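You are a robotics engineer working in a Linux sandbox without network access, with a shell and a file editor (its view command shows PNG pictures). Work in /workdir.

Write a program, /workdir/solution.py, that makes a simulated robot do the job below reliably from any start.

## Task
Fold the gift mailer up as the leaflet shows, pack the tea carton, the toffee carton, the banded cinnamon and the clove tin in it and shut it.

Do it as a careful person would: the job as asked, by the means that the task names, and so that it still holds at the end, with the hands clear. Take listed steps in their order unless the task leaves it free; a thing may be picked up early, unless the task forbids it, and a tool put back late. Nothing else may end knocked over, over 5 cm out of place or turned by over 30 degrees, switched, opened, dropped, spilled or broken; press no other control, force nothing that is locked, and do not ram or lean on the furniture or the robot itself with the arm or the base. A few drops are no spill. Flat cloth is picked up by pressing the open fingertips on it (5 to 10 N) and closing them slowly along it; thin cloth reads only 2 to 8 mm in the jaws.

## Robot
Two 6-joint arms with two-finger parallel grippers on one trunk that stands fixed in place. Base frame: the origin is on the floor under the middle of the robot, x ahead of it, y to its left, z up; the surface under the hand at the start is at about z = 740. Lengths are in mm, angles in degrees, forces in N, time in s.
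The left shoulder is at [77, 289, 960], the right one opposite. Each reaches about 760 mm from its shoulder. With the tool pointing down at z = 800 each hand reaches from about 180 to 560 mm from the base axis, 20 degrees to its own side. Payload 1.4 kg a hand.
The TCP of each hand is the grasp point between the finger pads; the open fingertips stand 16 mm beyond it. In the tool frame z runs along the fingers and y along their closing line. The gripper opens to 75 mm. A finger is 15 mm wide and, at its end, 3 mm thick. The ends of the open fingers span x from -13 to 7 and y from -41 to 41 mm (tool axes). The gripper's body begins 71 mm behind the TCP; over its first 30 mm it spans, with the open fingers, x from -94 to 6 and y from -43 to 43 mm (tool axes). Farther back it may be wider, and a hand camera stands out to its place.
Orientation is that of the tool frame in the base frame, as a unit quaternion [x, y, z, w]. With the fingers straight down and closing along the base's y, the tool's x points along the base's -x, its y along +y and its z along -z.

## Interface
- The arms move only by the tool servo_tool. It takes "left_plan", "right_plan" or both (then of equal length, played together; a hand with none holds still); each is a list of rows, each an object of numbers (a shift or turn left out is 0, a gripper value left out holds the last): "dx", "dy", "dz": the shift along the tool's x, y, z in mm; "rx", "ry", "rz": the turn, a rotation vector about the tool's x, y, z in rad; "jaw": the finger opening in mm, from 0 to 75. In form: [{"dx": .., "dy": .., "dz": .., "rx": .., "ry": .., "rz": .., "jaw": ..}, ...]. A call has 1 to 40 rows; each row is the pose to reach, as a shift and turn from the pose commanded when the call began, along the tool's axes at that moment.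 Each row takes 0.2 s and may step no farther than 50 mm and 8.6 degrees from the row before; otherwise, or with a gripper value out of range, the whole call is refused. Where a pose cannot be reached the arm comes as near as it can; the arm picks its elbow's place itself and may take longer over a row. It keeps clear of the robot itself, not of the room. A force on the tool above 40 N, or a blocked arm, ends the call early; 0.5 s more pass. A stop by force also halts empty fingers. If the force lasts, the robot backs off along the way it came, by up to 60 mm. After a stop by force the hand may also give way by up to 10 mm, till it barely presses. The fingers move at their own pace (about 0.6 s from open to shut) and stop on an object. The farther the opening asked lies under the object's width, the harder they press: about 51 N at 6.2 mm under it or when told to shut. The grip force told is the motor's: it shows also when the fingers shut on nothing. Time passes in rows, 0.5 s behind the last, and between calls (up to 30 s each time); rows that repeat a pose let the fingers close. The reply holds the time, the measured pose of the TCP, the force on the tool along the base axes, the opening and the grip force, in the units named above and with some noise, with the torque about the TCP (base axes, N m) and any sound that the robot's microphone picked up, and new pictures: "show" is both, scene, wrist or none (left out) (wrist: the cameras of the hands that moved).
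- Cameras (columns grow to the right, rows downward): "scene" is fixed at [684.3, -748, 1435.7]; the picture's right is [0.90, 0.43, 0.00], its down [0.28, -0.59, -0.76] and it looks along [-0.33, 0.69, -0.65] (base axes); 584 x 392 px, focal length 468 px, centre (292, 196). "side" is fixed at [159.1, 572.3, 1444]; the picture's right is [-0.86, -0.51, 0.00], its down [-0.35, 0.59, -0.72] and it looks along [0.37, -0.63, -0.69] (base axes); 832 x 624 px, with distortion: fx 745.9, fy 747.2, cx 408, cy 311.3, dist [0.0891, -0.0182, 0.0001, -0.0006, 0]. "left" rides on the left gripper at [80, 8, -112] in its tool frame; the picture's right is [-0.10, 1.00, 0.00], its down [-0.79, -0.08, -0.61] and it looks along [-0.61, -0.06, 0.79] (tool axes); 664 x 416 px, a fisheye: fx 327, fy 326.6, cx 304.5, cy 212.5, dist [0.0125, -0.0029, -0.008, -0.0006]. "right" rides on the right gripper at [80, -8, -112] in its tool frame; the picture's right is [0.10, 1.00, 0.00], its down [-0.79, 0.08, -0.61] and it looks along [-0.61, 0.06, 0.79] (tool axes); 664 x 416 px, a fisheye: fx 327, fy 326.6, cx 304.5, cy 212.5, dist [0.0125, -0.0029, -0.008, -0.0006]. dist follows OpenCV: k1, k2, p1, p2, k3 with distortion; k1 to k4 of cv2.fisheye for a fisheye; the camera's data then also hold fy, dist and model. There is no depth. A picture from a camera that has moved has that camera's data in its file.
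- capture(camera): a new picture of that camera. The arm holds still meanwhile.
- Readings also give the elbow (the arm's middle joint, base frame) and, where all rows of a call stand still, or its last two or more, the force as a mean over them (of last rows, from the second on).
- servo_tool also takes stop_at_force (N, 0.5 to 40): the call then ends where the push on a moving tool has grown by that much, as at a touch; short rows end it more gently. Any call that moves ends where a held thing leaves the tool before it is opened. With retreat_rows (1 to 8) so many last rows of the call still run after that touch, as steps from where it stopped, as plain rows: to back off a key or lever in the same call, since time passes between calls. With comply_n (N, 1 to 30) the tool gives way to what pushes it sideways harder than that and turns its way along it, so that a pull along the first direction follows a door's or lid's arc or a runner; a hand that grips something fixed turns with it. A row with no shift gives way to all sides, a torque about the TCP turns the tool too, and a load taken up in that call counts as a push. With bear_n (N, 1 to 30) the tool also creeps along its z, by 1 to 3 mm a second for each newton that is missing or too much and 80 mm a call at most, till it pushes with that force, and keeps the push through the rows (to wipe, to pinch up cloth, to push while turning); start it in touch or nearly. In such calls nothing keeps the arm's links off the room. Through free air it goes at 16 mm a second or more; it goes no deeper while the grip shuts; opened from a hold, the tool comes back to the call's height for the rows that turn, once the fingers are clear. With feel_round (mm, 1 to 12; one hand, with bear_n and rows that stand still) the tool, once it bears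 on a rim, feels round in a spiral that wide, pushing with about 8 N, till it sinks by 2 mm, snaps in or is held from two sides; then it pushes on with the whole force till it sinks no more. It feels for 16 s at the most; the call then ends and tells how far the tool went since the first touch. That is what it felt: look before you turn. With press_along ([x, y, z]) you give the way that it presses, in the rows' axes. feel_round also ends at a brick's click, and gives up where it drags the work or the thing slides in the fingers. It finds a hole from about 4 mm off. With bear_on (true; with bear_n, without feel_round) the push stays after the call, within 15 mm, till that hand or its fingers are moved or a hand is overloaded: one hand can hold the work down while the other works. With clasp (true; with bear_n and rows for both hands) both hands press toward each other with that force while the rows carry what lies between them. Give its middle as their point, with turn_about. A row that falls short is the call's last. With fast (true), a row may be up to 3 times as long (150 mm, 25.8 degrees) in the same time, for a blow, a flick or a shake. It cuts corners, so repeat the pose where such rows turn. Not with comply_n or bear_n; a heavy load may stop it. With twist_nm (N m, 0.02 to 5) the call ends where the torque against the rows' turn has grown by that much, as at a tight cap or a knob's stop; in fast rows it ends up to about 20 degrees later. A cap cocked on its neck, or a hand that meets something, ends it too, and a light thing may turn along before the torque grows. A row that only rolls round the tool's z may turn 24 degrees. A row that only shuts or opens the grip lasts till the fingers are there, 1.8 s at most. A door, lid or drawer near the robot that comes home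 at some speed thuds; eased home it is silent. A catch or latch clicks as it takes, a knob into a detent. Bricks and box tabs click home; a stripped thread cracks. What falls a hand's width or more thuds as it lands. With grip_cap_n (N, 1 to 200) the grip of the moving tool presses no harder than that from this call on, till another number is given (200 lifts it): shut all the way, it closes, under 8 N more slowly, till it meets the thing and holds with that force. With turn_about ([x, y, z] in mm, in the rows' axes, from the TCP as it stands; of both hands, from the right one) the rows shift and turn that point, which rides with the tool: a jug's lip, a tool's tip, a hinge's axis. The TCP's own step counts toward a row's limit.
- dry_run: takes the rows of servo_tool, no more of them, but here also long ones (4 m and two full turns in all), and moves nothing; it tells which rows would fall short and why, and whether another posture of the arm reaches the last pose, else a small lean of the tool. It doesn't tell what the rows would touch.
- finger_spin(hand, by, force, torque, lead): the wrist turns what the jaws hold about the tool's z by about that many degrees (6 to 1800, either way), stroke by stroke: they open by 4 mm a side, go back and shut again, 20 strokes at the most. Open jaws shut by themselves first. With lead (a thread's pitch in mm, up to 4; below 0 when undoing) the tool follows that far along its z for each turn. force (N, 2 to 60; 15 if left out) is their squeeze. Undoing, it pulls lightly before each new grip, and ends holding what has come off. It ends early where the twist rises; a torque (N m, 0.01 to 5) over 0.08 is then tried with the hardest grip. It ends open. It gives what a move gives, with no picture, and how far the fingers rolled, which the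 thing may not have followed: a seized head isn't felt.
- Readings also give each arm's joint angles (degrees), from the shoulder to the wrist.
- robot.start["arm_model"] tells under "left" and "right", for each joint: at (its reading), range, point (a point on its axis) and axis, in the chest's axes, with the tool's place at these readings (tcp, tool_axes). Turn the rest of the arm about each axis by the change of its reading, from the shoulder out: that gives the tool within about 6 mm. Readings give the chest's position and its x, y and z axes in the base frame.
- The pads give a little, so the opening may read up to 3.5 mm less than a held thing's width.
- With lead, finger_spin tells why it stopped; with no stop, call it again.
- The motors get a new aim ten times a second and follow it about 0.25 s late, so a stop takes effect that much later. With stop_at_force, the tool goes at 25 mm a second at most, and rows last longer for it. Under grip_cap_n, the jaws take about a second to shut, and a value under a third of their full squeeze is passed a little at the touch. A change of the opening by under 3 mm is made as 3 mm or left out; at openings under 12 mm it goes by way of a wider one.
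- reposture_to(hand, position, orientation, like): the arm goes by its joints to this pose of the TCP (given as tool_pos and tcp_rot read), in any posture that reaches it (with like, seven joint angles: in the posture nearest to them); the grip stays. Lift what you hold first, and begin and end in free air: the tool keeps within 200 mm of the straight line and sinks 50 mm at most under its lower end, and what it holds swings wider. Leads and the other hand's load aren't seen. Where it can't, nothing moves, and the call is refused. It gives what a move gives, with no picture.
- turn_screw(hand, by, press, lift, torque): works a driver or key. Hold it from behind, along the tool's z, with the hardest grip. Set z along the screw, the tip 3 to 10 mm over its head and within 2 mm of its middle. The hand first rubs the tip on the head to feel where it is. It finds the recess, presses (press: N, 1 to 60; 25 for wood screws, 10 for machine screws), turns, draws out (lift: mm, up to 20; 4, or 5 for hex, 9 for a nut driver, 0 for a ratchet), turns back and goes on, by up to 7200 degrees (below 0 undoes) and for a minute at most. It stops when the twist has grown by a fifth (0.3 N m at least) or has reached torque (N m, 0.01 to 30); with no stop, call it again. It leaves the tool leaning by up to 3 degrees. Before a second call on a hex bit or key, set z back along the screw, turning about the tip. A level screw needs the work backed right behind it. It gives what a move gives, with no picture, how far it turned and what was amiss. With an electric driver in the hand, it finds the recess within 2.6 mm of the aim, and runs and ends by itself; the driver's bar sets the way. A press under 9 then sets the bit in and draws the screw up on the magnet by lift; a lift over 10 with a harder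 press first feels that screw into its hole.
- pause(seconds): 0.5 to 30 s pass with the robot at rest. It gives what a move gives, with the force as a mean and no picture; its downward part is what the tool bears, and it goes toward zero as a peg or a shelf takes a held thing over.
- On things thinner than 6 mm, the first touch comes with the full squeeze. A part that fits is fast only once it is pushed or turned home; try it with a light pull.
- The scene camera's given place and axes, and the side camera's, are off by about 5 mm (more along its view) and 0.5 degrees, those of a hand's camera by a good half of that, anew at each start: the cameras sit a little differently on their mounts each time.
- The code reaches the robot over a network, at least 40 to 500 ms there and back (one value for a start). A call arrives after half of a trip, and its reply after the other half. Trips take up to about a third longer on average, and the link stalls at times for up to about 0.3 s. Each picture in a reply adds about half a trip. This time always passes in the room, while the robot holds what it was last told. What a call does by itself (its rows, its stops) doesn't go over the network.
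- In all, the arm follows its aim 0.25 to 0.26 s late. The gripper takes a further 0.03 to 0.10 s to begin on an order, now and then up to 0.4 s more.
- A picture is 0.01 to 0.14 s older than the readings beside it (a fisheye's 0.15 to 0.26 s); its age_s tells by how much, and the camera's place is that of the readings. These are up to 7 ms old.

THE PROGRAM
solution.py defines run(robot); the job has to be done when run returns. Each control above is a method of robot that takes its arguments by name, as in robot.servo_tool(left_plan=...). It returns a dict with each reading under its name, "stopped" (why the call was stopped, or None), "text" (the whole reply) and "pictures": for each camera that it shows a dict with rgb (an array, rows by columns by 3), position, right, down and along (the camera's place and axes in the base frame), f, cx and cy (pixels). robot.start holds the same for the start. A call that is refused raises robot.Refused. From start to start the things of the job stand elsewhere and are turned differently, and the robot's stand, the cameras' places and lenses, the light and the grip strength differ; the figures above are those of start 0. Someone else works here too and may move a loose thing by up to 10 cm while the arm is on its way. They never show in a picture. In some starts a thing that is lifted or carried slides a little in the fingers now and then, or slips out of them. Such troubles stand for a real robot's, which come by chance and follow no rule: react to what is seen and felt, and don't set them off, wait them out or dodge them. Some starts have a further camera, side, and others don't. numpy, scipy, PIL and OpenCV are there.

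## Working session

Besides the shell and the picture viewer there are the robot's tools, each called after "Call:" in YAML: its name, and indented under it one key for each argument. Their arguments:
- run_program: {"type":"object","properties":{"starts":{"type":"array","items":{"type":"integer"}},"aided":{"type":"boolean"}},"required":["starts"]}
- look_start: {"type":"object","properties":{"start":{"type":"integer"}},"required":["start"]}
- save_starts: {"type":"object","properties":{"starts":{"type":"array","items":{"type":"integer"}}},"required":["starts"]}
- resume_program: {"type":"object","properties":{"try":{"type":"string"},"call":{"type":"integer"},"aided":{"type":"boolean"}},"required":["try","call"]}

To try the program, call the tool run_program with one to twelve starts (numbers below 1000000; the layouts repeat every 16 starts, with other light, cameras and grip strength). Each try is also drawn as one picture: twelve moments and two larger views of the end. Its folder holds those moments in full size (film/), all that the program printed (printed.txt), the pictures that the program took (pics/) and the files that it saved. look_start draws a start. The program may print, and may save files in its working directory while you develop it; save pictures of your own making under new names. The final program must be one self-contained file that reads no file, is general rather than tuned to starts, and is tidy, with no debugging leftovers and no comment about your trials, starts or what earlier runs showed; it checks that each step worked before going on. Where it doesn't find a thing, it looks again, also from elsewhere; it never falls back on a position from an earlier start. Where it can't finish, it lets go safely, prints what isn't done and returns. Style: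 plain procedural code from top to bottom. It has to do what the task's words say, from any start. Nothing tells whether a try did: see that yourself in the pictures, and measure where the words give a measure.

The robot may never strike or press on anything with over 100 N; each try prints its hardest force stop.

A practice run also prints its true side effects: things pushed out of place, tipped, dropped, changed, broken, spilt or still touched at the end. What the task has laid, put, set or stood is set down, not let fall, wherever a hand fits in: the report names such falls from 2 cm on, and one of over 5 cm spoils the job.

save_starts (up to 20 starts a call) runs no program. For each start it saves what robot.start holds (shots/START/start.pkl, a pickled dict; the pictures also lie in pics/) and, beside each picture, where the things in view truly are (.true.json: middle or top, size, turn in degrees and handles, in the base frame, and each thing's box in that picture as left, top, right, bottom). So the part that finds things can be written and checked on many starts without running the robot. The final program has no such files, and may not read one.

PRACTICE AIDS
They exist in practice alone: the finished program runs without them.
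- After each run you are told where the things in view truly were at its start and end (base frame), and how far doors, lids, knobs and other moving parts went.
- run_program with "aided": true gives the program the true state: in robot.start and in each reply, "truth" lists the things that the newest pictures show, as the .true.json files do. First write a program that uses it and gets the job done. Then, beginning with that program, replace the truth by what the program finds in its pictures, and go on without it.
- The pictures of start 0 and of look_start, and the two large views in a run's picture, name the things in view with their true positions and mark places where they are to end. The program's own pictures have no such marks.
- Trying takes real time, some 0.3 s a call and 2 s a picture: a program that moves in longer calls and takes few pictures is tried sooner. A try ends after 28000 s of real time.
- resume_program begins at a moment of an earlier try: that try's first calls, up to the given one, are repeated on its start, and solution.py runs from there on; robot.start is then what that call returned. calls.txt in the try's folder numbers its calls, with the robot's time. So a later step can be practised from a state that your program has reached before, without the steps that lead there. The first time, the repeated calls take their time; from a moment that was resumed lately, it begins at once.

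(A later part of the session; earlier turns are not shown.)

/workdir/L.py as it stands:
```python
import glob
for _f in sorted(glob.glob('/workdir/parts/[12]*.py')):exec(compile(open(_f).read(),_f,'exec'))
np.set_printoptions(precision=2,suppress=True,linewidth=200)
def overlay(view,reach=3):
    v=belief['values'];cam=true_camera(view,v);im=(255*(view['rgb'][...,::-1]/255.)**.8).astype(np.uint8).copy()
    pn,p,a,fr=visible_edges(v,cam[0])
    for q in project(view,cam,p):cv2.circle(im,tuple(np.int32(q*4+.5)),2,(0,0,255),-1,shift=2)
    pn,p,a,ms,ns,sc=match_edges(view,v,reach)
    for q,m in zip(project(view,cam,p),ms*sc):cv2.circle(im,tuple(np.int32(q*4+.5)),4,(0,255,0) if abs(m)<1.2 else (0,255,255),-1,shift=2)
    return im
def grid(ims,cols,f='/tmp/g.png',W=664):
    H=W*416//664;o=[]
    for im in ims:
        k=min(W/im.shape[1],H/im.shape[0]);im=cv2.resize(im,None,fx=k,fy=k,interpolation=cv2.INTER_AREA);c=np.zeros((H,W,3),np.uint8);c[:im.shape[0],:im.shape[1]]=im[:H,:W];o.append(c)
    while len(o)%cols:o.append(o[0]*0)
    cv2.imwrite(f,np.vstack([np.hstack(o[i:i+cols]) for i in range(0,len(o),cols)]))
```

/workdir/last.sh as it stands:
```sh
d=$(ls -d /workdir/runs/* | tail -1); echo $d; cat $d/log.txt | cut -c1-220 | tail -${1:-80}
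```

Call:
run_program:
  starts: [4]
  aided: true

```text
start 4: the program ran to its end; ended at 26 s after 21 calls; force stops 0; side effects: gift right side is still touched; gift left side is still touched; picture: runs/018_start4/film.png
truly, at the start (base frame, mm): gift mailer middle [456.0, -7.0, 741.0], turned -88.0 degrees; tea carton middle [565.0, 373.0, 750.0], turned 68.0 degrees; gift mailer inside top [460.0, -7.0, 743.0], turned -88.0 degrees; toffee carton middle [311.0, 275.0, 749.0], turned 109.0 degrees; banded cinnamon middle [339.0, -291.0, 749.0], turned 128.0 degrees; clove tin middle [448.0, -308.0, 749.0], turned 89.0 degrees; gift mailer left front ear middle [364.0, 114.0, 741.0], turned to -0.0 degrees (shut 90.0, open 0.0); gift mailer left inner wall middle [447.0, 197.0, 741.0], turned to 0.0 degrees (shut 90.0, open 0.0); gift mailer left wall top middle [449.0, 163.0, 741.0], turned to 0.0 degrees (shut 90.0, open 0.0); gift mailer right front ear middle [375.0, -135.0, 741.0], turned to -0.0 degrees (shut 90.0, open 0.0); gift mailer left outer wall middle [450.0, 128.0, 741.0], turned to -0.0 degrees (shut 90.0, open 0.0); gift mailer front wall middle [368.0, -11.0, 741.0], turned to 0.0 degrees (shut 90.0, open 0.0); gift mailer right outer wall middle [462.0, -142.0, 741.0], turned to -0.0 degrees (shut 90.0, open 0.0); gift mailer right wall top middle [463.0, -176.0, 741.0], turned to 0.0 degrees (shut 90.0, open 0.0); gift mailer right inner wall middle [465.0, -211.0, 741.0], turned to 0.0 degrees (shut 90.0, open 0.0); gift mailer left back ear middle [537.0, 122.0, 741.0], turned to 0.0 degrees (shut 90.0, open 0.0)
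truly, at the end (base frame, mm): gift mailer middle [385.0, -8.0, 742.0], turned -86.0 degrees; tea carton middle [565.0, 373.0, 750.0], turned 68.0 degrees; gift mailer inside top [389.0, -8.0, 743.0], turned -86.0 degrees; toffee carton middle [311.0, 275.0, 749.0], turned 109.0 degrees; banded cinnamon middle [339.0, -291.0, 749.0], turned 128.0 degrees; clove tin middle [448.0, -308.0, 749.0], turned 89.0 degrees; gift mailer right outer wall middle [394.0, -143.0, 741.0], turned to -0.1 degrees (shut 90.0, open 0.0); gift mailer right wall top middle [396.0, -178.0, 741.0], turned to 0.7 degrees (shut 90.0, open 0.0); gift mailer left front ear middle [289.0, 110.0, 742.0], turned to 0.0 degrees (shut 90.0, open 0.0); gift mailer left outer wall middle [375.0, 126.0, 741.0], turned to -0.1 degrees (shut 90.0, open 0.0); gift mailer left wall top middle [373.0, 161.0, 741.0], turned to 0.9 degrees (shut 90.0, open 0.0); gift mailer right inner wall middle [399.0, -212.0, 742.0], turned to -0.0 degrees (shut 90.0, open 0.0); gift mailer right front ear middle [307.0, -139.0, 742.0], turned to 0.0 degrees (shut 90.0, open 0.0); gift mailer left inner wall middle [370.0, 195.0, 742.0], turned to -0.0 degrees (shut 90.0, open 0.0); gift mailer right back ear middle [480.0, -127.0, 742.0], turned to 0.0 degrees (shut 90.0, open 0.0); gift mailer left back ear middle [462.0, 122.0, 742.0], turned to 0.0 degrees (shut 90.0, open 0.0)
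truly, parts that move: gift mailer left front ear turns from 90 (shut) to 0 (open) degrees: -0 at the start, -0 to -0 on the way, 0 at the end; gift mailer left inner wall turns from 90 (shut) to 0 (open) degrees: 0 at the start, 0 to 0 on the way, -0 at the end; gift mailer left wall top turns from 90 (shut) to 0 (open) degrees: 0 at the start, 0 to 0.9 on the way, 0.9 at the end; gift mailer right front ear turns from 90 (shut) to 0 (open) degrees: -0 at the start, -0 to -0 on the way, 0 at the end; gift mailer left outer wall turns from 90 (shut) to 0 (open) degrees: -0 at the start, -0.1 to -0 on the way, -0.1 at the end; gift mailer front wall turns from 90 (shut) to 0 (open) degrees: 0 at the start, 0 to 0 on the way, 0 at the end; gift mailer right outer wall turns from 90 (shut) to 0 (open) degrees: -0 at the start, -0.1 to -0 on the way, -0.1 at the end; gift mailer right wall top turns from 90 (shut) to 0 (open) degrees: 0 at the start, 0 to 0.7 on the way, 0.7 at the end
```

```bash
cd /workdir; sh last.sh
```

```text
/workdir/runs/018_start4
  fit ['1le', '2ri'] 815 0.27 [456 -7 2][457.4  -7.2   2.2]
  fit ['3le', '4ri'] 809 0.3 [456 -7 2][457.7  -7.3   2.1]
SAVED a call 6 t 4.3 [456 -7 2][457.7  -7.3   2.1]
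dn l [ -2.3 141.7   3.2] F [ 0.2 -0.2 -8.6] w 0.0 [456 -7 2]
dn r [  -1.3 -141.3    9.3] F [  1.5   1.1 -12.4] w 0.0 [456 -7 2]
10 l [ -3.1 141.6   2.5] F [-1.1  0.4 -6.2] w 0.0 [456 -7 2]
10 r [  -2.  -142.     9.1] F [  0.2   0.9 -10.1] w 0.0 [456 -7 2]
20 l [ -6.7 141.4   2.3] F [-2.7  0.6 -3.4] w 0.0 [455 -7 3]
20 r [  -3.6 -141.2    9.2] F [-1.3  0.6 -8.1] w 0.0 [455 -7 3]
30 l [-17.8 141.8   3.1] F [-2.8  0.4 -3.3] w 0.0 [446 -6 4]
30 r [ -10.3 -140.4    9. ] F [-2.3  0.3 -6.5] w 0.0 [446 -6 4]
40 l [-29.  142.6   2.5] F [-2.8  0.4 -3. ] w 0.0 [438 -6 4]
40 r [ -19.8 -139.9    8.7] F [-2.2  0.3 -6.7] w 0.0 [438 -6 4]
60 l [-48.8 143.2   2.5] F [-2.3  0.3 -3.9] w 0.0 [421 -6 4]
60 r [ -37.6 -139.8    8.8] F [-2.5  0.2 -6.3] w 0.0 [421 -6 4]
80 l [-70.8 144.7   2.8] F [-2.1  0.  -4.2] w 0.0 [402 -6 4]
80 r [ -59.5 -138.5    8.5] F [-2.8  0.4 -5.5] w 0.0 [402 -6 4]
5 l [-80.2 144.7   2.3] F [-2.5 -0.1 -3.8] w 0.0 [399 -5 5]
5 r [ -58.8 -138.3    8.1] F [  0.1   0.9 -10.7] w 0.0 [399 -5 5]
10 l [-92.6 144.7   2.2] F [-3.   0.  -2.5] w 0.0 [397 -5 6]
10 r [ -57.5 -137.3    8.4] F [  1.9   1.4 -13.7] w 0.0 [397 -5 6]
15 l [-106.   143.4    2.2] F [-2.9 -0.  -2.3] w 0.0 [395 -4 7]
15 r [ -56.5 -137.1    8. ] F [  3.1   1.8 -15.5] w 0.0 [395 -4 7]
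20 l [-117.5  140.9    2.4] F [-2.9 -0.6 -3. ] w 0.0 [393 -4 8]
20 r [ -55.4 -136.4    7.6] F [  4.2   2.2 -17.5] w 0.0 [393 -4 8]
25 l [-127.6  138.2    2.3] F [-2.9 -0.9 -3.4] w 0.0 [392 -3 9]
25 r [ -54.  -135.4    7.6] F [  5.2   2.7 -19.4] w 0.0 [392 -3 9]
0 l [-124.3  139.1    1.1] F [  5.3   1.1 -14.7] w 0.0 [391 -4 8]
0 r [ -59.3 -136.     8.9] F [-2.3  0.  -6.4] w 0.0 [391 -4 8]
-10 l [-120.   138.7    0.6] F [  7.    1.1 -17.5] w 0.0 [385 -8 4]
-10 r [ -82.3 -137.7    8.8] F [-2.9  0.8 -5.8] w 0.0 [385 -8 4]
0 l [-120.5  140.1    0.9] F [  5.2   1.2 -14.3] w 0.0 [385 -8 4]
0 r [ -81.1 -138.6    8.1] F [  2.    1.5 -14.5] w 0.0 [385 -8 4]
```

```bash
cd /workdir; ls; wc -l parts/* D.py solution.py L.py
```

```text
D.py
L.py
__pycache__
dev.py
kin.py
last.sh
lib0.py
parts
pics
runs
s0.pkl
shots
show.py
solution.py
start0
  188 parts/10_model.py
  175 parts/20_see.py
  146 parts/30_move.py
   94 D.py
   24 solution.py
   16 L.py
  643 total
```

```bash
cd /workdir; cat parts/10_model.py
```

```text
import cv2
import numpy as np
from scipy.ndimage import gaussian_filter, gaussian_filter1d, map_coordinates
from scipy.spatial.transform import Rotation

TABLE = 740.0
CARD = 2.8
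X, Y, Z = np.eye(3)
SIDE = {"left": 1, "right": -1}
OTHER = {"left": "right", "right": "left"}


def unit(vector):
    return vector / (np.linalg.norm(vector, axis=-1, keepdims=True) + 1e-12)


def dot(a, b):
    return np.sum(a * b, axis=-1)


def turn(axis, degrees):
    x, y, z = axis
    cross = np.array([[0, -z, y], [z, 0, -x], [-y, x, 0]])
    angle = np.radians(degrees)
    return np.eye(3) + np.sin(angle) * cross + (1 - np.cos(angle)) * cross @ cross


def wrap(degrees, period=360):
    return (degrees + period / 2) % period - period / 2


# ---------------------------------------------------------------- the arms

JOINT_POINTS = np.array([[60, 0, 960], [80, 0, 960], [80, 0, 1224], [325, 0, 1284],
                         [325, 0, 1210], [325, 0, 1174.0]]) - 300 * Y
JOINT_AXES = np.array([Z, Y, Y, Y, -X, -Z])
JOINT_ZERO = np.array([0, 0, 90, 90, 90, 0.0])
JOINT_LOW = np.array([-148, -88, 2, -88, 2, -118.0])
JOINT_HIGH = np.array([173, 118, 175, 88, 178, 118.0])
TOOL_ZERO = np.array([281, -300, 1043.7])
TOOL_DOWN = np.diag([-1, 1, -1.0])


def forward(hand, joints):
    """TCP, tool axes, and a point on and the direction of each joint's axis."""
    rot, shift, points, axes = np.eye(3), np.zeros(3), [], []
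    for point, axis, angle in zip(JOINT_POINTS, JOINT_AXES, joints - JOINT_ZERO):
        points.append(rot @ point + shift)
        axes.append(rot @ axis)
        step = turn(axis, angle)
        shift = shift + rot @ (point - step @ point)
        rot = rot @ step
    mirror = np.diag([1, -SIDE[hand], 1])
    return (mirror @ (rot @ TOOL_ZERO + shift), mirror @ rot @ TOOL_DOWN @ mirror,
            np.array(points) @ mirror, -SIDE[hand] * np.array(axes) @ mirror)


def inverse(hand, position, rot):
    """Joint angles for a tool pose, and the room left to the nearest limit."""
    mirror = np.diag([1, -SIDE[hand], 1])
    position, rot = mirror @ position, mirror @ rot @ mirror
    wrist = position - 166.3 * rot[:, 2] - 44 * rot[:, 0] - JOINT_POINTS[0]
    swing = np.degrees(np.arctan2(wrist[1], wrist[0]))
    rot = turn(Z, -swing) @ rot
    pitch = np.arctan2(-rot[0, 2], -rot[2, 2])
    lean = -np.degrees(np.arcsin(np.clip(rot[1, 2], -1, 1)))
    rest = (turn(Y, np.degrees(pitch)) @ turn(-X, lean)).T @ rot @ TOOL_DOWN
    out = np.hypot(wrist[0], wrist[1]) - 20 + 74 * np.sin(pitch)
    up = wrist[2] + 74 * np.cos(pitch)
    upper, fore, span = 264, np.hypot(245, 60), np.hypot(out, up)
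    bend = np.arccos(np.clip((span**2 - upper**2 - fore**2) / (2 * upper * fore), -1, 1))
    shoulder = np.arctan2(out, up) - np.arctan2(fore * np.sin(bend), upper + fore * np.cos(bend))
    elbow = bend + np.arctan2(60, 245)
    joints = np.r_[swing, np.degrees([shoulder, elbow, pitch + np.pi - shoulder - elbow]),
                   90 + lean, -np.degrees(np.arctan2(rest[1, 0], rest[0, 0]))]
    return joints, min((joints - JOINT_LOW).min(), (JOINT_HIGH - joints).min(),
                       upper + fore - span)


# -------------------------------------------------------------- the mailer
# Its own axes: x from the front wall to the lid, y to the left, z up.

def mirrored(half):
    return half + [(x, -y) for x, y in half[::-1]]


def lay_out_panels():
    """Each panel's parent, its way out from its crease, that crease's place, and its outline."""
    panels = {
        "base": (None, X, 0, mirrored([(-56.5, 103.2), (56.5, 103.2)])),
        "front": ("base", -X, 56.5, mirrored(
            [(-56.5, 100), (-119.2, 100), (-119.2, 10), (-113, 8), (-109.5, 3)])),
        "back": ("base", X, 56.5, mirrored([(56.5, 100), (119.5, 100)])),
        "lid": ("back", X, 119.5, mirrored([(119.5, 92), (229.5, 92)])),
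        "tuck": ("lid", X, 229.5, mirrored(
            [(229.5, 87.8), (264, 87.8), (275, 85), (283.5, 77), (286.3, 66)])),
    }
    ear = np.array([(59, 100), (59, 152), (102, 152), (115.6, 128), (117, 100)])
    wing = [(120, 92), (124.4, 104.4), (135, 120.3), (152, 135.4), (171, 146), (204, 146),
            (223.6, 92)]
    inner = [(54, 173), (51, 233.7), (41, 233.7), (40, 236), (20, 236), (19, 233.7)]
    for side, sign in SIDE.items():
        for name, parent, crease, outline in [
            ("front ear", "front", 100, ear * (-1, 1)),
            ("back ear", "back", 100, ear),
            ("wing", "lid", 92, wing),
            ("outer", "base", 103.2,
             [(58.2, 103.2), (58.2, 166.3), (-58.2, 166.3), (-58.2, 103.2)]),
            ("top", side + " outer", 166.3, [(54, 166.3), (54, 173), (-54, 173), (-54, 166.3)]),
            ("inner", side + " top", 173, inner + [(-x, y) for x, y in inner[::-1]]),
        ]:
            panels[f"{side} {name}"] = (parent, sign * Y, crease, np.array(outline) * (1, sign))
    return panels


PANELS = lay_out_panels()
NAMES = list(PANELS)
PARENTS = [NAMES.index(panel[0]) if panel[0] else -1 for panel in PANELS.values()]
SLOTS = [np.array([(18, 93), (41.5, 93), (41.5, 98.5), (18, 98.5)]) * (a, b)
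         for a in (1, -1) for b in (1, -1)]


def draw_blank():
    """The flat blank as a map of panel numbers, two cells a millimetre."""
    chart = np.full((1200, 1200), -1, np.int16)
    shapes = [(panel[3], number) for number, panel in enumerate(PANELS.values())]
    for outline, number in shapes + [(slot, -1) for slot in SLOTS]:
        cv2.fillPoly(chart, [np.int32(np.round(np.array(outline) * 2 + 600))], number)
    return chart


BLANK = draw_blank()


def panel_at(flat):
    cell = np.clip(np.round(flat[..., :2] * 2 + 600), 0, 1199).astype(int)
    return BLANK[cell[..., 1], cell[..., 0]]


def sample_edges():
    """Points along all edges: panel, place, outward normal, and whether it is a crease."""
    rows = []
    shapes = [(panel[3], number) for number, panel in enumerate(PANELS.values())]
    for outline, number in shapes + [(slot, 0) for slot in SLOTS]:
        corners = np.c_[np.array(outline, float), np.zeros(len(outline))]
        for a, b in zip(corners, np.roll(corners, -1, axis=0)):
            count = int(np.linalg.norm(b - a) / 4)
            for point in a + np.outer((np.arange(count) + 0.5) / max(count, 1), b - a):
                normal = unit(np.cross(b - a, Z))
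                if panel_at(point - 1.5 * normal) != number:
                    normal = -normal
                beyond = panel_at(point + 1.5 * normal)
                if beyond < 0 or PARENTS[beyond] != number:
                    rows.append((number, point, normal, beyond >= 0 and beyond == PARENTS[number]))
    return [np.array(column) for column in zip(*rows)]


EDGE_PANEL, EDGE_POINT, EDGE_NORMAL, EDGE_CREASE = sample_edges()

# What is estimated: the mailer's place, its creases, and the errors of joints and cameras.
PLACE = slice(0, 3)
CREASE = {name: 2 + number for number, name in enumerate(NAMES) if number}
BUILD = {"left": slice(19, 32), "right": slice(32, 45)}
PLAY = {"left": slice(45, 51), "right": slice(51, 57)}
MOUNT = {"left": slice(57, 63), "right": slice(63, 69), "scene": slice(69, 75),
         "side": slice(75, 81)}


def panel_frames(values):
    """For each panel the turn and shift that take the flat blank to the room."""
    rots = [turn(Z, values[2])]
    shifts = [np.array([values[0], values[1], TABLE + CARD / 2])]
    for name, parent in zip(NAMES[1:], PARENTS[1:]):
        out, crease = PANELS[name][1:3]
        step = turn((out[1], -out[0], 0), values[CREASE[name]])
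        shifts.append(shifts[parent] + rots[parent] @ (out - step @ out) * crease)
        rots.append(rots[parent] @ step)
    return np.array(rots), np.array(shifts)


def card_hits(frames, eye, points):
    """How far from the eye each ray through the points meets each panel (inf for a miss)."""
    rots, shifts = frames
    eyes = np.einsum("kji,kj->ki", rots, eye - shifts)[:, None]
    rays = np.einsum("kji,nj->kni", rots, unit(points - eye))
    far = -eyes[..., 2] / (rays[..., 2] + 1e-9)
    hit = panel_at(eyes + far[..., None] * rays) == np.arange(len(NAMES))[:, None]
    return np.where(hit & (far > 0), far, np.inf)
```

```bash
cd /workdir; cat parts/20_see.py parts/30_move.py
```

```text
# ------------------------------------------------------------------ seeing

CARD_HUE = np.array([0.07, 0.085])
TABLE_HUE = np.array([-0.135, 0.015])
JOINT_PLAY = np.array([0.1, 0.12, 0.12, 0.25, 0.25, 0.25])
BACKLASH = np.array([0.17, 0.08, 0.06, 0.06, 0.1, 0.06])
belief = {}
arms = {}


def start_belief():
    build = [1, 1.5, 1.5, 2.5, 1.5, 1.5, 5, 5, 5, 3, 3, 0.7, 0.7]
    spread = np.r_[300, 300, 90, np.full(16, 0.2), build, build, JOINT_PLAY, JOINT_PLAY,
                   np.tile([2, 2, 3, 0.3, 0.3, 0.3], 2), np.tile([5, 5, 8, 0.5, 0.5, 0.5], 2)]
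    belief.update(values=np.zeros(len(spread)), cover=np.diag(spread**2))


def assume(index, value, spread):
    """Forget what was known of some estimates and start them anew."""
    belief["values"][index] = value
    belief["cover"][index, :] = belief["cover"][:, index] = 0
    doubt(index, spread)


def doubt(index, spread):
    index = np.arange(len(belief["values"]))[index]
    belief["cover"][index, index] += np.square(spread)


def true_tool(hand, joints, values):
    """Where the tool really is: the joints' zeros, the arm's seat and its links are all off."""
    error = values[BUILD[hand]]
    position, rot, points, axes = forward(hand, joints + error[:6] + values[PLAY[hand]])
    slides = np.vstack([X, Y, Z, unit(points[2] - points[1]), unit(points[3] - points[2])])
    seat = turn(X, error[11]) @ turn(Y, error[12])
    position = points[0] + seat @ (position + error[6:11] @ slides - points[0])
    return position, seat @ rot, points, axes, slides


def take_view(name, picture):
    """A picture with its hue, its masks of card and table, and the joints behind it."""
    rgb = gaussian_filter(picture["rgb"].astype(np.float32), (0.7, 0.7, 0))
    light = rgb.sum(axis=2) + 20
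    hue = (rgb[..., :2] - rgb[..., 1:]) / light[..., None]
    card = (np.linalg.norm(hue - CARD_HUE, axis=2) < 0.045) & (light > 80)
    table = np.linalg.norm(hue - TABLE_HUE, axis=2) < 0.06
    view = dict(picture, name=name, hue=hue, light=light, card=card, table=table)
    if name in SIDE:
        arm = arms[name]
        view.update(read=forward(name, arm["read"]), joints=arm["read"] - arm["way"] * BACKLASH)
    return view


def true_camera(view, values):
    """A camera's place and axes, with the estimated errors taken out."""
    name = view["name"]
    eye, axes = np.array(view["position"]), np.c_[view["right"], view["down"], view["along"]]
    if name in SIDE:
        position, rot = true_tool(name, view["joints"], values)[:2]
        change = rot @ view["read"][1].T
        eye, axes = position + change @ (eye - view["read"][0]), change @ axes
    error = values[MOUNT[name]]
    return eye + axes @ error[:3], axes @ Rotation.from_rotvec(np.radians(error[3:])).as_matrix()


def project(view, camera, points):
    local = (points - camera[0]) @ camera[1]
    radius = np.hypot(local[..., 0], local[..., 1]) + 1e-9
    angle = np.arctan2(radius, local[..., 2])
    k = view.get("dist", np.zeros(5))
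    if view.get("model") == "fisheye":
        bent = np.minimum(angle, 1.3) * np.polyval(np.r_[k[::-1], 1], np.minimum(angle, 1.3)**2)
    else:
        bent = np.tan(np.minimum(angle, 0.9))
        bent = bent * (1 + k[0] * bent**2 + k[1] * bent**4)
    focal = np.array([view["f"], view.get("fy", view["f"])])
    return local[..., :2] * (bent / radius)[..., None] * focal + (view["cx"], view["cy"])


def read(image, pixels, order=1):
    return map_coordinates(image, [pixels[..., 1], pixels[..., 0]], order=order,
                           output=np.float32, cval=0)


def visible_edges(values, eye):
    """The mailer's edge points in sight: panel, place, way across, and what lies behind."""
    frames = rots, shifts = panel_frames(values)
    rot = rots[EDGE_PANEL]
    points = np.einsum("nij,nj->ni", rot, EDGE_POINT) + shifts[EDGE_PANEL]
    normal, face = np.einsum("nij,nj->ni", rot, EDGE_NORMAL), rot[:, :, 2]
    ray = unit(points - eye)
    across = unit(np.cross(np.cross(face, normal), ray))
    across *= np.sign(dot(across, normal))[:, None]
    hidden = card_hits(frames, eye, points).min(axis=0) < dot(points - eye, ray) - 5
    free = np.isinf(card_hits(frames, eye, points + 4 * across).min(axis=0)) & ~EDGE_CREASE
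    skin = np.where(free | (dot(normal, ray) > 0), np.sign(dot(across, face)), 0)
    skin = np.where(EDGE_CREASE, -np.sign(dot(face, ray)), skin)
    points = points + face * (skin * CARD / 2)[:, None]
    return EDGE_PANEL[~hidden], points[~hidden], across[~hidden], free[~hidden]


def match_edges(view, values, reach):
    """Find the edges within reach pixels of where they are expected; the misses are in mm."""
    camera = true_camera(view, values)
    panel, points, across, free = visible_edges(values, camera[0])
    pixels = project(view, camera, points)
    way = project(view, camera, points + across) - pixels
    scale = np.linalg.norm(way, axis=1) + 1e-9
    steps = np.arange(-reach - 5, reach + 5.1, 0.5)
    lines = pixels[:, None] + steps[:, None] * unit(way)[:, None]
    card, table = read(view["card"], lines, 0), read(view["table"], lines, 0)
    inside = np.maximum(card[:, :-20], card[:, 4:-16])
    red = read(view["hue"][..., 0], lines)
    rim = (red[:, 7:-13] - red[:, 13:-7]) * inside * np.maximum(table[:, 20:], table[:, 16:-4])
    shade = np.log(read(view["light"], lines) + 1)
    line = gaussian_filter1d(np.abs(shade[:, 8:-12] - shade[:, 12:-8]), 3, axis=1)
    line *= inside * np.maximum(card[:, 20:], card[:, 16:-4]) * (reach <= 6)
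    strength = np.where(free[:, None], rim / 0.07, line / 0.04)
    best = strength.argmax(axis=1)
    near = np.abs(np.arange(strength.shape[1]) - best[:, None]) <= 4
    weight = near * np.maximum(strength - 0.6 * strength.max(axis=1, keepdims=True), 0)
    miss = weight @ steps[10:-10] / (weight.sum(axis=1) + 1e-9) / scale
    found = (strength.max(axis=1) > 1) & (best > 0) & (best < strength.shape[1] - 1)
    noise = np.where(free, 0.4, 1.2) + 1 / scale
    return panel[found], points[found], across[found], miss[found], noise[found], scale[found]


def sensitivity(view, values, points, across, panel=None):
    """How far the points seem to shift across their edges for a unit of each estimate."""
    def lever(point, axis):
        return np.radians(dot(across, np.cross(axis, points - point)))

    name = view["name"]
    table = np.zeros((len(points), len(values)))
    eye, axes = true_camera(view, values)
    table[:, MOUNT[name]] = -np.c_[across @ axes, np.transpose([lever(eye, a) for a in axes.T])]
    if panel is None:
        return table
    if name in SIDE:
        pivots, axes, slides = true_tool(name, view["joints"], values)[2:]
        table[:, PLAY[name]] = -np.transpose([lever(*joint) for joint in zip(pivots, axes)])
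        table[:, BUILD[name]] = np.c_[table[:, PLAY[name]], -across @ slides.T,
                                      -lever(pivots[0], X), -lever(pivots[0], Y)]
    rots, shifts = panel_frames(values)
    table[:, PLACE] = np.c_[across[:, :2], lever(shifts[0], Z)]
    chain = panel.copy()
    while chain.max(initial=0) > 0:
        for number in np.unique(chain[chain > 0]):
            out, crease = PANELS[NAMES[number]][1:3]
            swing = lever(rots[number] @ out * crease + shifts[number],
                          rots[number] @ np.cross(out, Z))
            table[chain == number, CREASE[NAMES[number]]] = swing[chain == number]
        chain = np.where(chain > 0, np.take(PARENTS, chain), 0)
    return table


def fit_views(views, reaches=(20, 12, 6, 4, 3, 3)):
    """Improve the belief by the edges in these views."""
    prior, values = np.linalg.inv(belief["cover"]), belief["values"].copy()
    for reach in reaches:
        found = [match_edges(view, values, reach) for view in views]
        table = np.vstack([sensitivity(view, values, points, across, panel)
                           for view, (panel, points, across, *_) in zip(views, found)])
        miss, noise, scale = (np.concatenate(column) for column in list(zip(*found))[3:])
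        step = np.zeros(len(values))
        for width in (reach / 2, reach / 4, reach / 5):
            weight = 1 / (1 + ((miss - table @ step) * scale / width)**2) / (2 * noise)**2
            known = prior + table.T @ (table * weight[:, None])
            step = np.linalg.solve(known, table.T @ (weight * miss)
                                   + prior @ (belief["values"] - values))
        values += step
    belief.update(values=values, cover=np.linalg.inv(known))
    return len(miss), np.median(np.abs(miss - table @ step) * scale)


# ------------------------------------------------------------------ moving
# The joints are soft, so a push is made by commanding each joint as much
# beyond its place as its spring needs to give the torque.

STIFFNESS = np.radians([80, 80, 80, 10, 10, 10.0])
FRICTION = np.array([0.3, 0.85, 0.5, 0.55, 0.35, 0.45]) + BACKLASH
TIP = np.array([-1.5, 0, 16])
NO_FORCE = np.zeros(3)


class Trouble(Exception):
    """A step could not be done as planned."""


def note_readings(reply):
    for hand, arm in arms.items():
        if hand + "_joint angles" in reply:
            arm["read"] = np.delete(np.array(reply[hand + "_joint angles"], float), 2)
        if hand + "_grip_width" in reply:
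            arm["width"] = reply[hand + "_grip_width"]


def rest_where_read(hand):
    arm = arms[hand]
    arm.update(sent=arm["read"], planned=arm["read"], way=np.zeros(6), force=NO_FORCE,
               torque=np.zeros(6))


def aim(along, camera_side):
    """Tool axes with the fingers along one way and the hand's camera toward another."""
    z = unit(along)
    x = unit(camera_side - z * dot(camera_side, z))
    return np.c_[x, np.cross(z, x), z]


def where(hand, point=TIP, which="read"):
    """The place of a point of the tool, and the tool's axes."""
    arm = arms[hand]
    joints = arm[which] - (arm["way"] * BACKLASH if which == "read" else 0)
    position, rot = true_tool(hand, joints, belief["values"])[:2]
    return position + rot @ point, rot


def solve(hand, place, rot, point=TIP):
    """The joint readings that bring a point of the tool to a place, and the room left."""
    goal = position = place - rot @ point
    asked = rot
    for _ in range(3):
        got, got_rot = true_tool(hand, inverse(hand, position, asked)[0], belief["values"])[:2]
        position, asked = position + goal - got, rot @ got_rot.T @ asked
    return inverse(hand, position, asked)


def command(hand, joints, force=NO_FORCE, point=TIP):
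    """What to send so that the arm rests at these joints and pushes with this force."""
    arm = arms[hand]
    position, rot, pivots, axes = forward(hand, joints)
    torque = np.cross(axes, position + rot @ point - pivots) @ force / 1000
    way = np.clip(arm["way"] + (joints - arm["planned"]) / 0.1, -1, 1)
    arm.update(planned=joints, way=way, force=force, torque=torque)
    return np.clip(joints + way * FRICTION + torque / STIFFNESS, JOINT_LOW + 0.5, JOINT_HIGH - 0.5)


def path(hand, *stops, point=TIP, step=25):
    """Commands for straight moves through stops of (place, axes) or (place, axes, force)."""
    legs = []
    place, rot = where(hand, point, "planned")
    force = arms[hand]["force"]
    for stop in stops:
        goal, goal_rot, goal_force = (*stop, NO_FORCE)[:3]
        swing = Rotation.from_matrix(goal_rot @ rot.T).as_rotvec()
        count = 1 + int(max(np.linalg.norm(goal - place) / step, np.linalg.norm(swing) / 0.09,
                            np.linalg.norm(goal_force - force) / 2.5))
        for part in np.arange(1, count + 1) / count:
            joints, room = solve(hand, place + (goal - place) * part,
                                 Rotation.from_rotvec(swing * part).as_matrix() @ rot, point)
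            if room < 0.5:
                raise Trouble(f"the {hand} hand cannot reach {np.round(goal)}")
            legs.append((joints, force + (goal_force - force) * part))
        place, rot, force = goal, goal_rot, goal_force
    return [command(hand, joints, force, point) for joints, force in legs]


def swing_path(hand, joints):
    """Commands that take the arm by its joints to another posture."""
    start = arms[hand]["planned"]
    count = 1 + int(np.abs(joints - start).max() / 6)
    return [command(hand, start + (joints - start) * part)
            for part in np.arange(1, count + 1) / count]


def gap(hand, start, end):
    """The shift and turn between two commands, along the tool's axes at the first."""
    (a, a_rot), (b, b_rot) = forward(hand, start)[:2], forward(hand, end)[:2]
    return np.r_[a_rot.T @ (b - a), Rotation.from_matrix(a_rot.T @ b_rot).as_rotvec()]


def send(robot, plans, jaws=None, settle=1, **options):
    """Play each hand's commands together, in rows that are short enough."""
    count = max(len(plan) for plan in plans.values()) + settle
    rows = [{hand: arms[hand]["sent"] for hand in plans}]
    for number in range(count):
        last = rows[-1]
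        row = {hand: plan[min(number, len(plan) - 1)] for hand, plan in plans.items()}
        gaps = np.array([gap(hand, last[hand], row[hand]) for hand in plans])
        parts = 1 + int(max(np.linalg.norm(gaps[:, :3], axis=1).max() / 42,
                            np.linalg.norm(gaps[:, 3:], axis=1).max() / 0.135))
        rows += [{hand: last[hand] + (row[hand] - last[hand]) * (part + 1) / parts
                  for hand in plans} for part in range(parts)]
    for first in range(1, len(rows), 40):
        calls = {}
        for hand in plans:
            arm = arms[hand]
            arm["jaw"] = (jaws or {}).get(hand, arm["jaw"])
            calls[hand + "_plan"] = [
                dict(zip(("dx", "dy", "dz", "rx", "ry", "rz"),
                         gap(hand, arm["sent"], row[hand]).tolist()), jaw=float(arm["jaw"]))
                for row in rows[first:first + 40]]
            arm["sent"] = rows[first:first + 40][-1][hand]
        reply = robot.servo_tool(**calls, **options)
        note_readings(reply)
        if reply["stopped"] or "short" in reply["text"]:
            for hand in plans:
                rest_where_read(hand)
            raise Trouble(f"a move ended early ({reply['stopped'] or 'out of reach'})")


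def move(robot, hand, *stops, point=TIP, step=25, jaw=None, **options):
    jaws = None if jaw is None else {hand: jaw}
    send(robot, {hand: path(hand, *stops, point=point, step=step)}, jaws, **options)


def set_jaws(robot, hand, jaw, cap=200):
    send(robot, {hand: [arms[hand]["sent"]] * 5}, {hand: jaw}, grip_cap_n=cap)
    return arms[hand]["width"]


def at(x, y, z):
    """A place in the mailer's axes, z counted from the table."""
    return np.r_[belief["values"][:2], TABLE] + toward(x, y, z)


def toward(x, y, z):
    return turn(Z, belief["values"][2]) @ (x, y, z)
```

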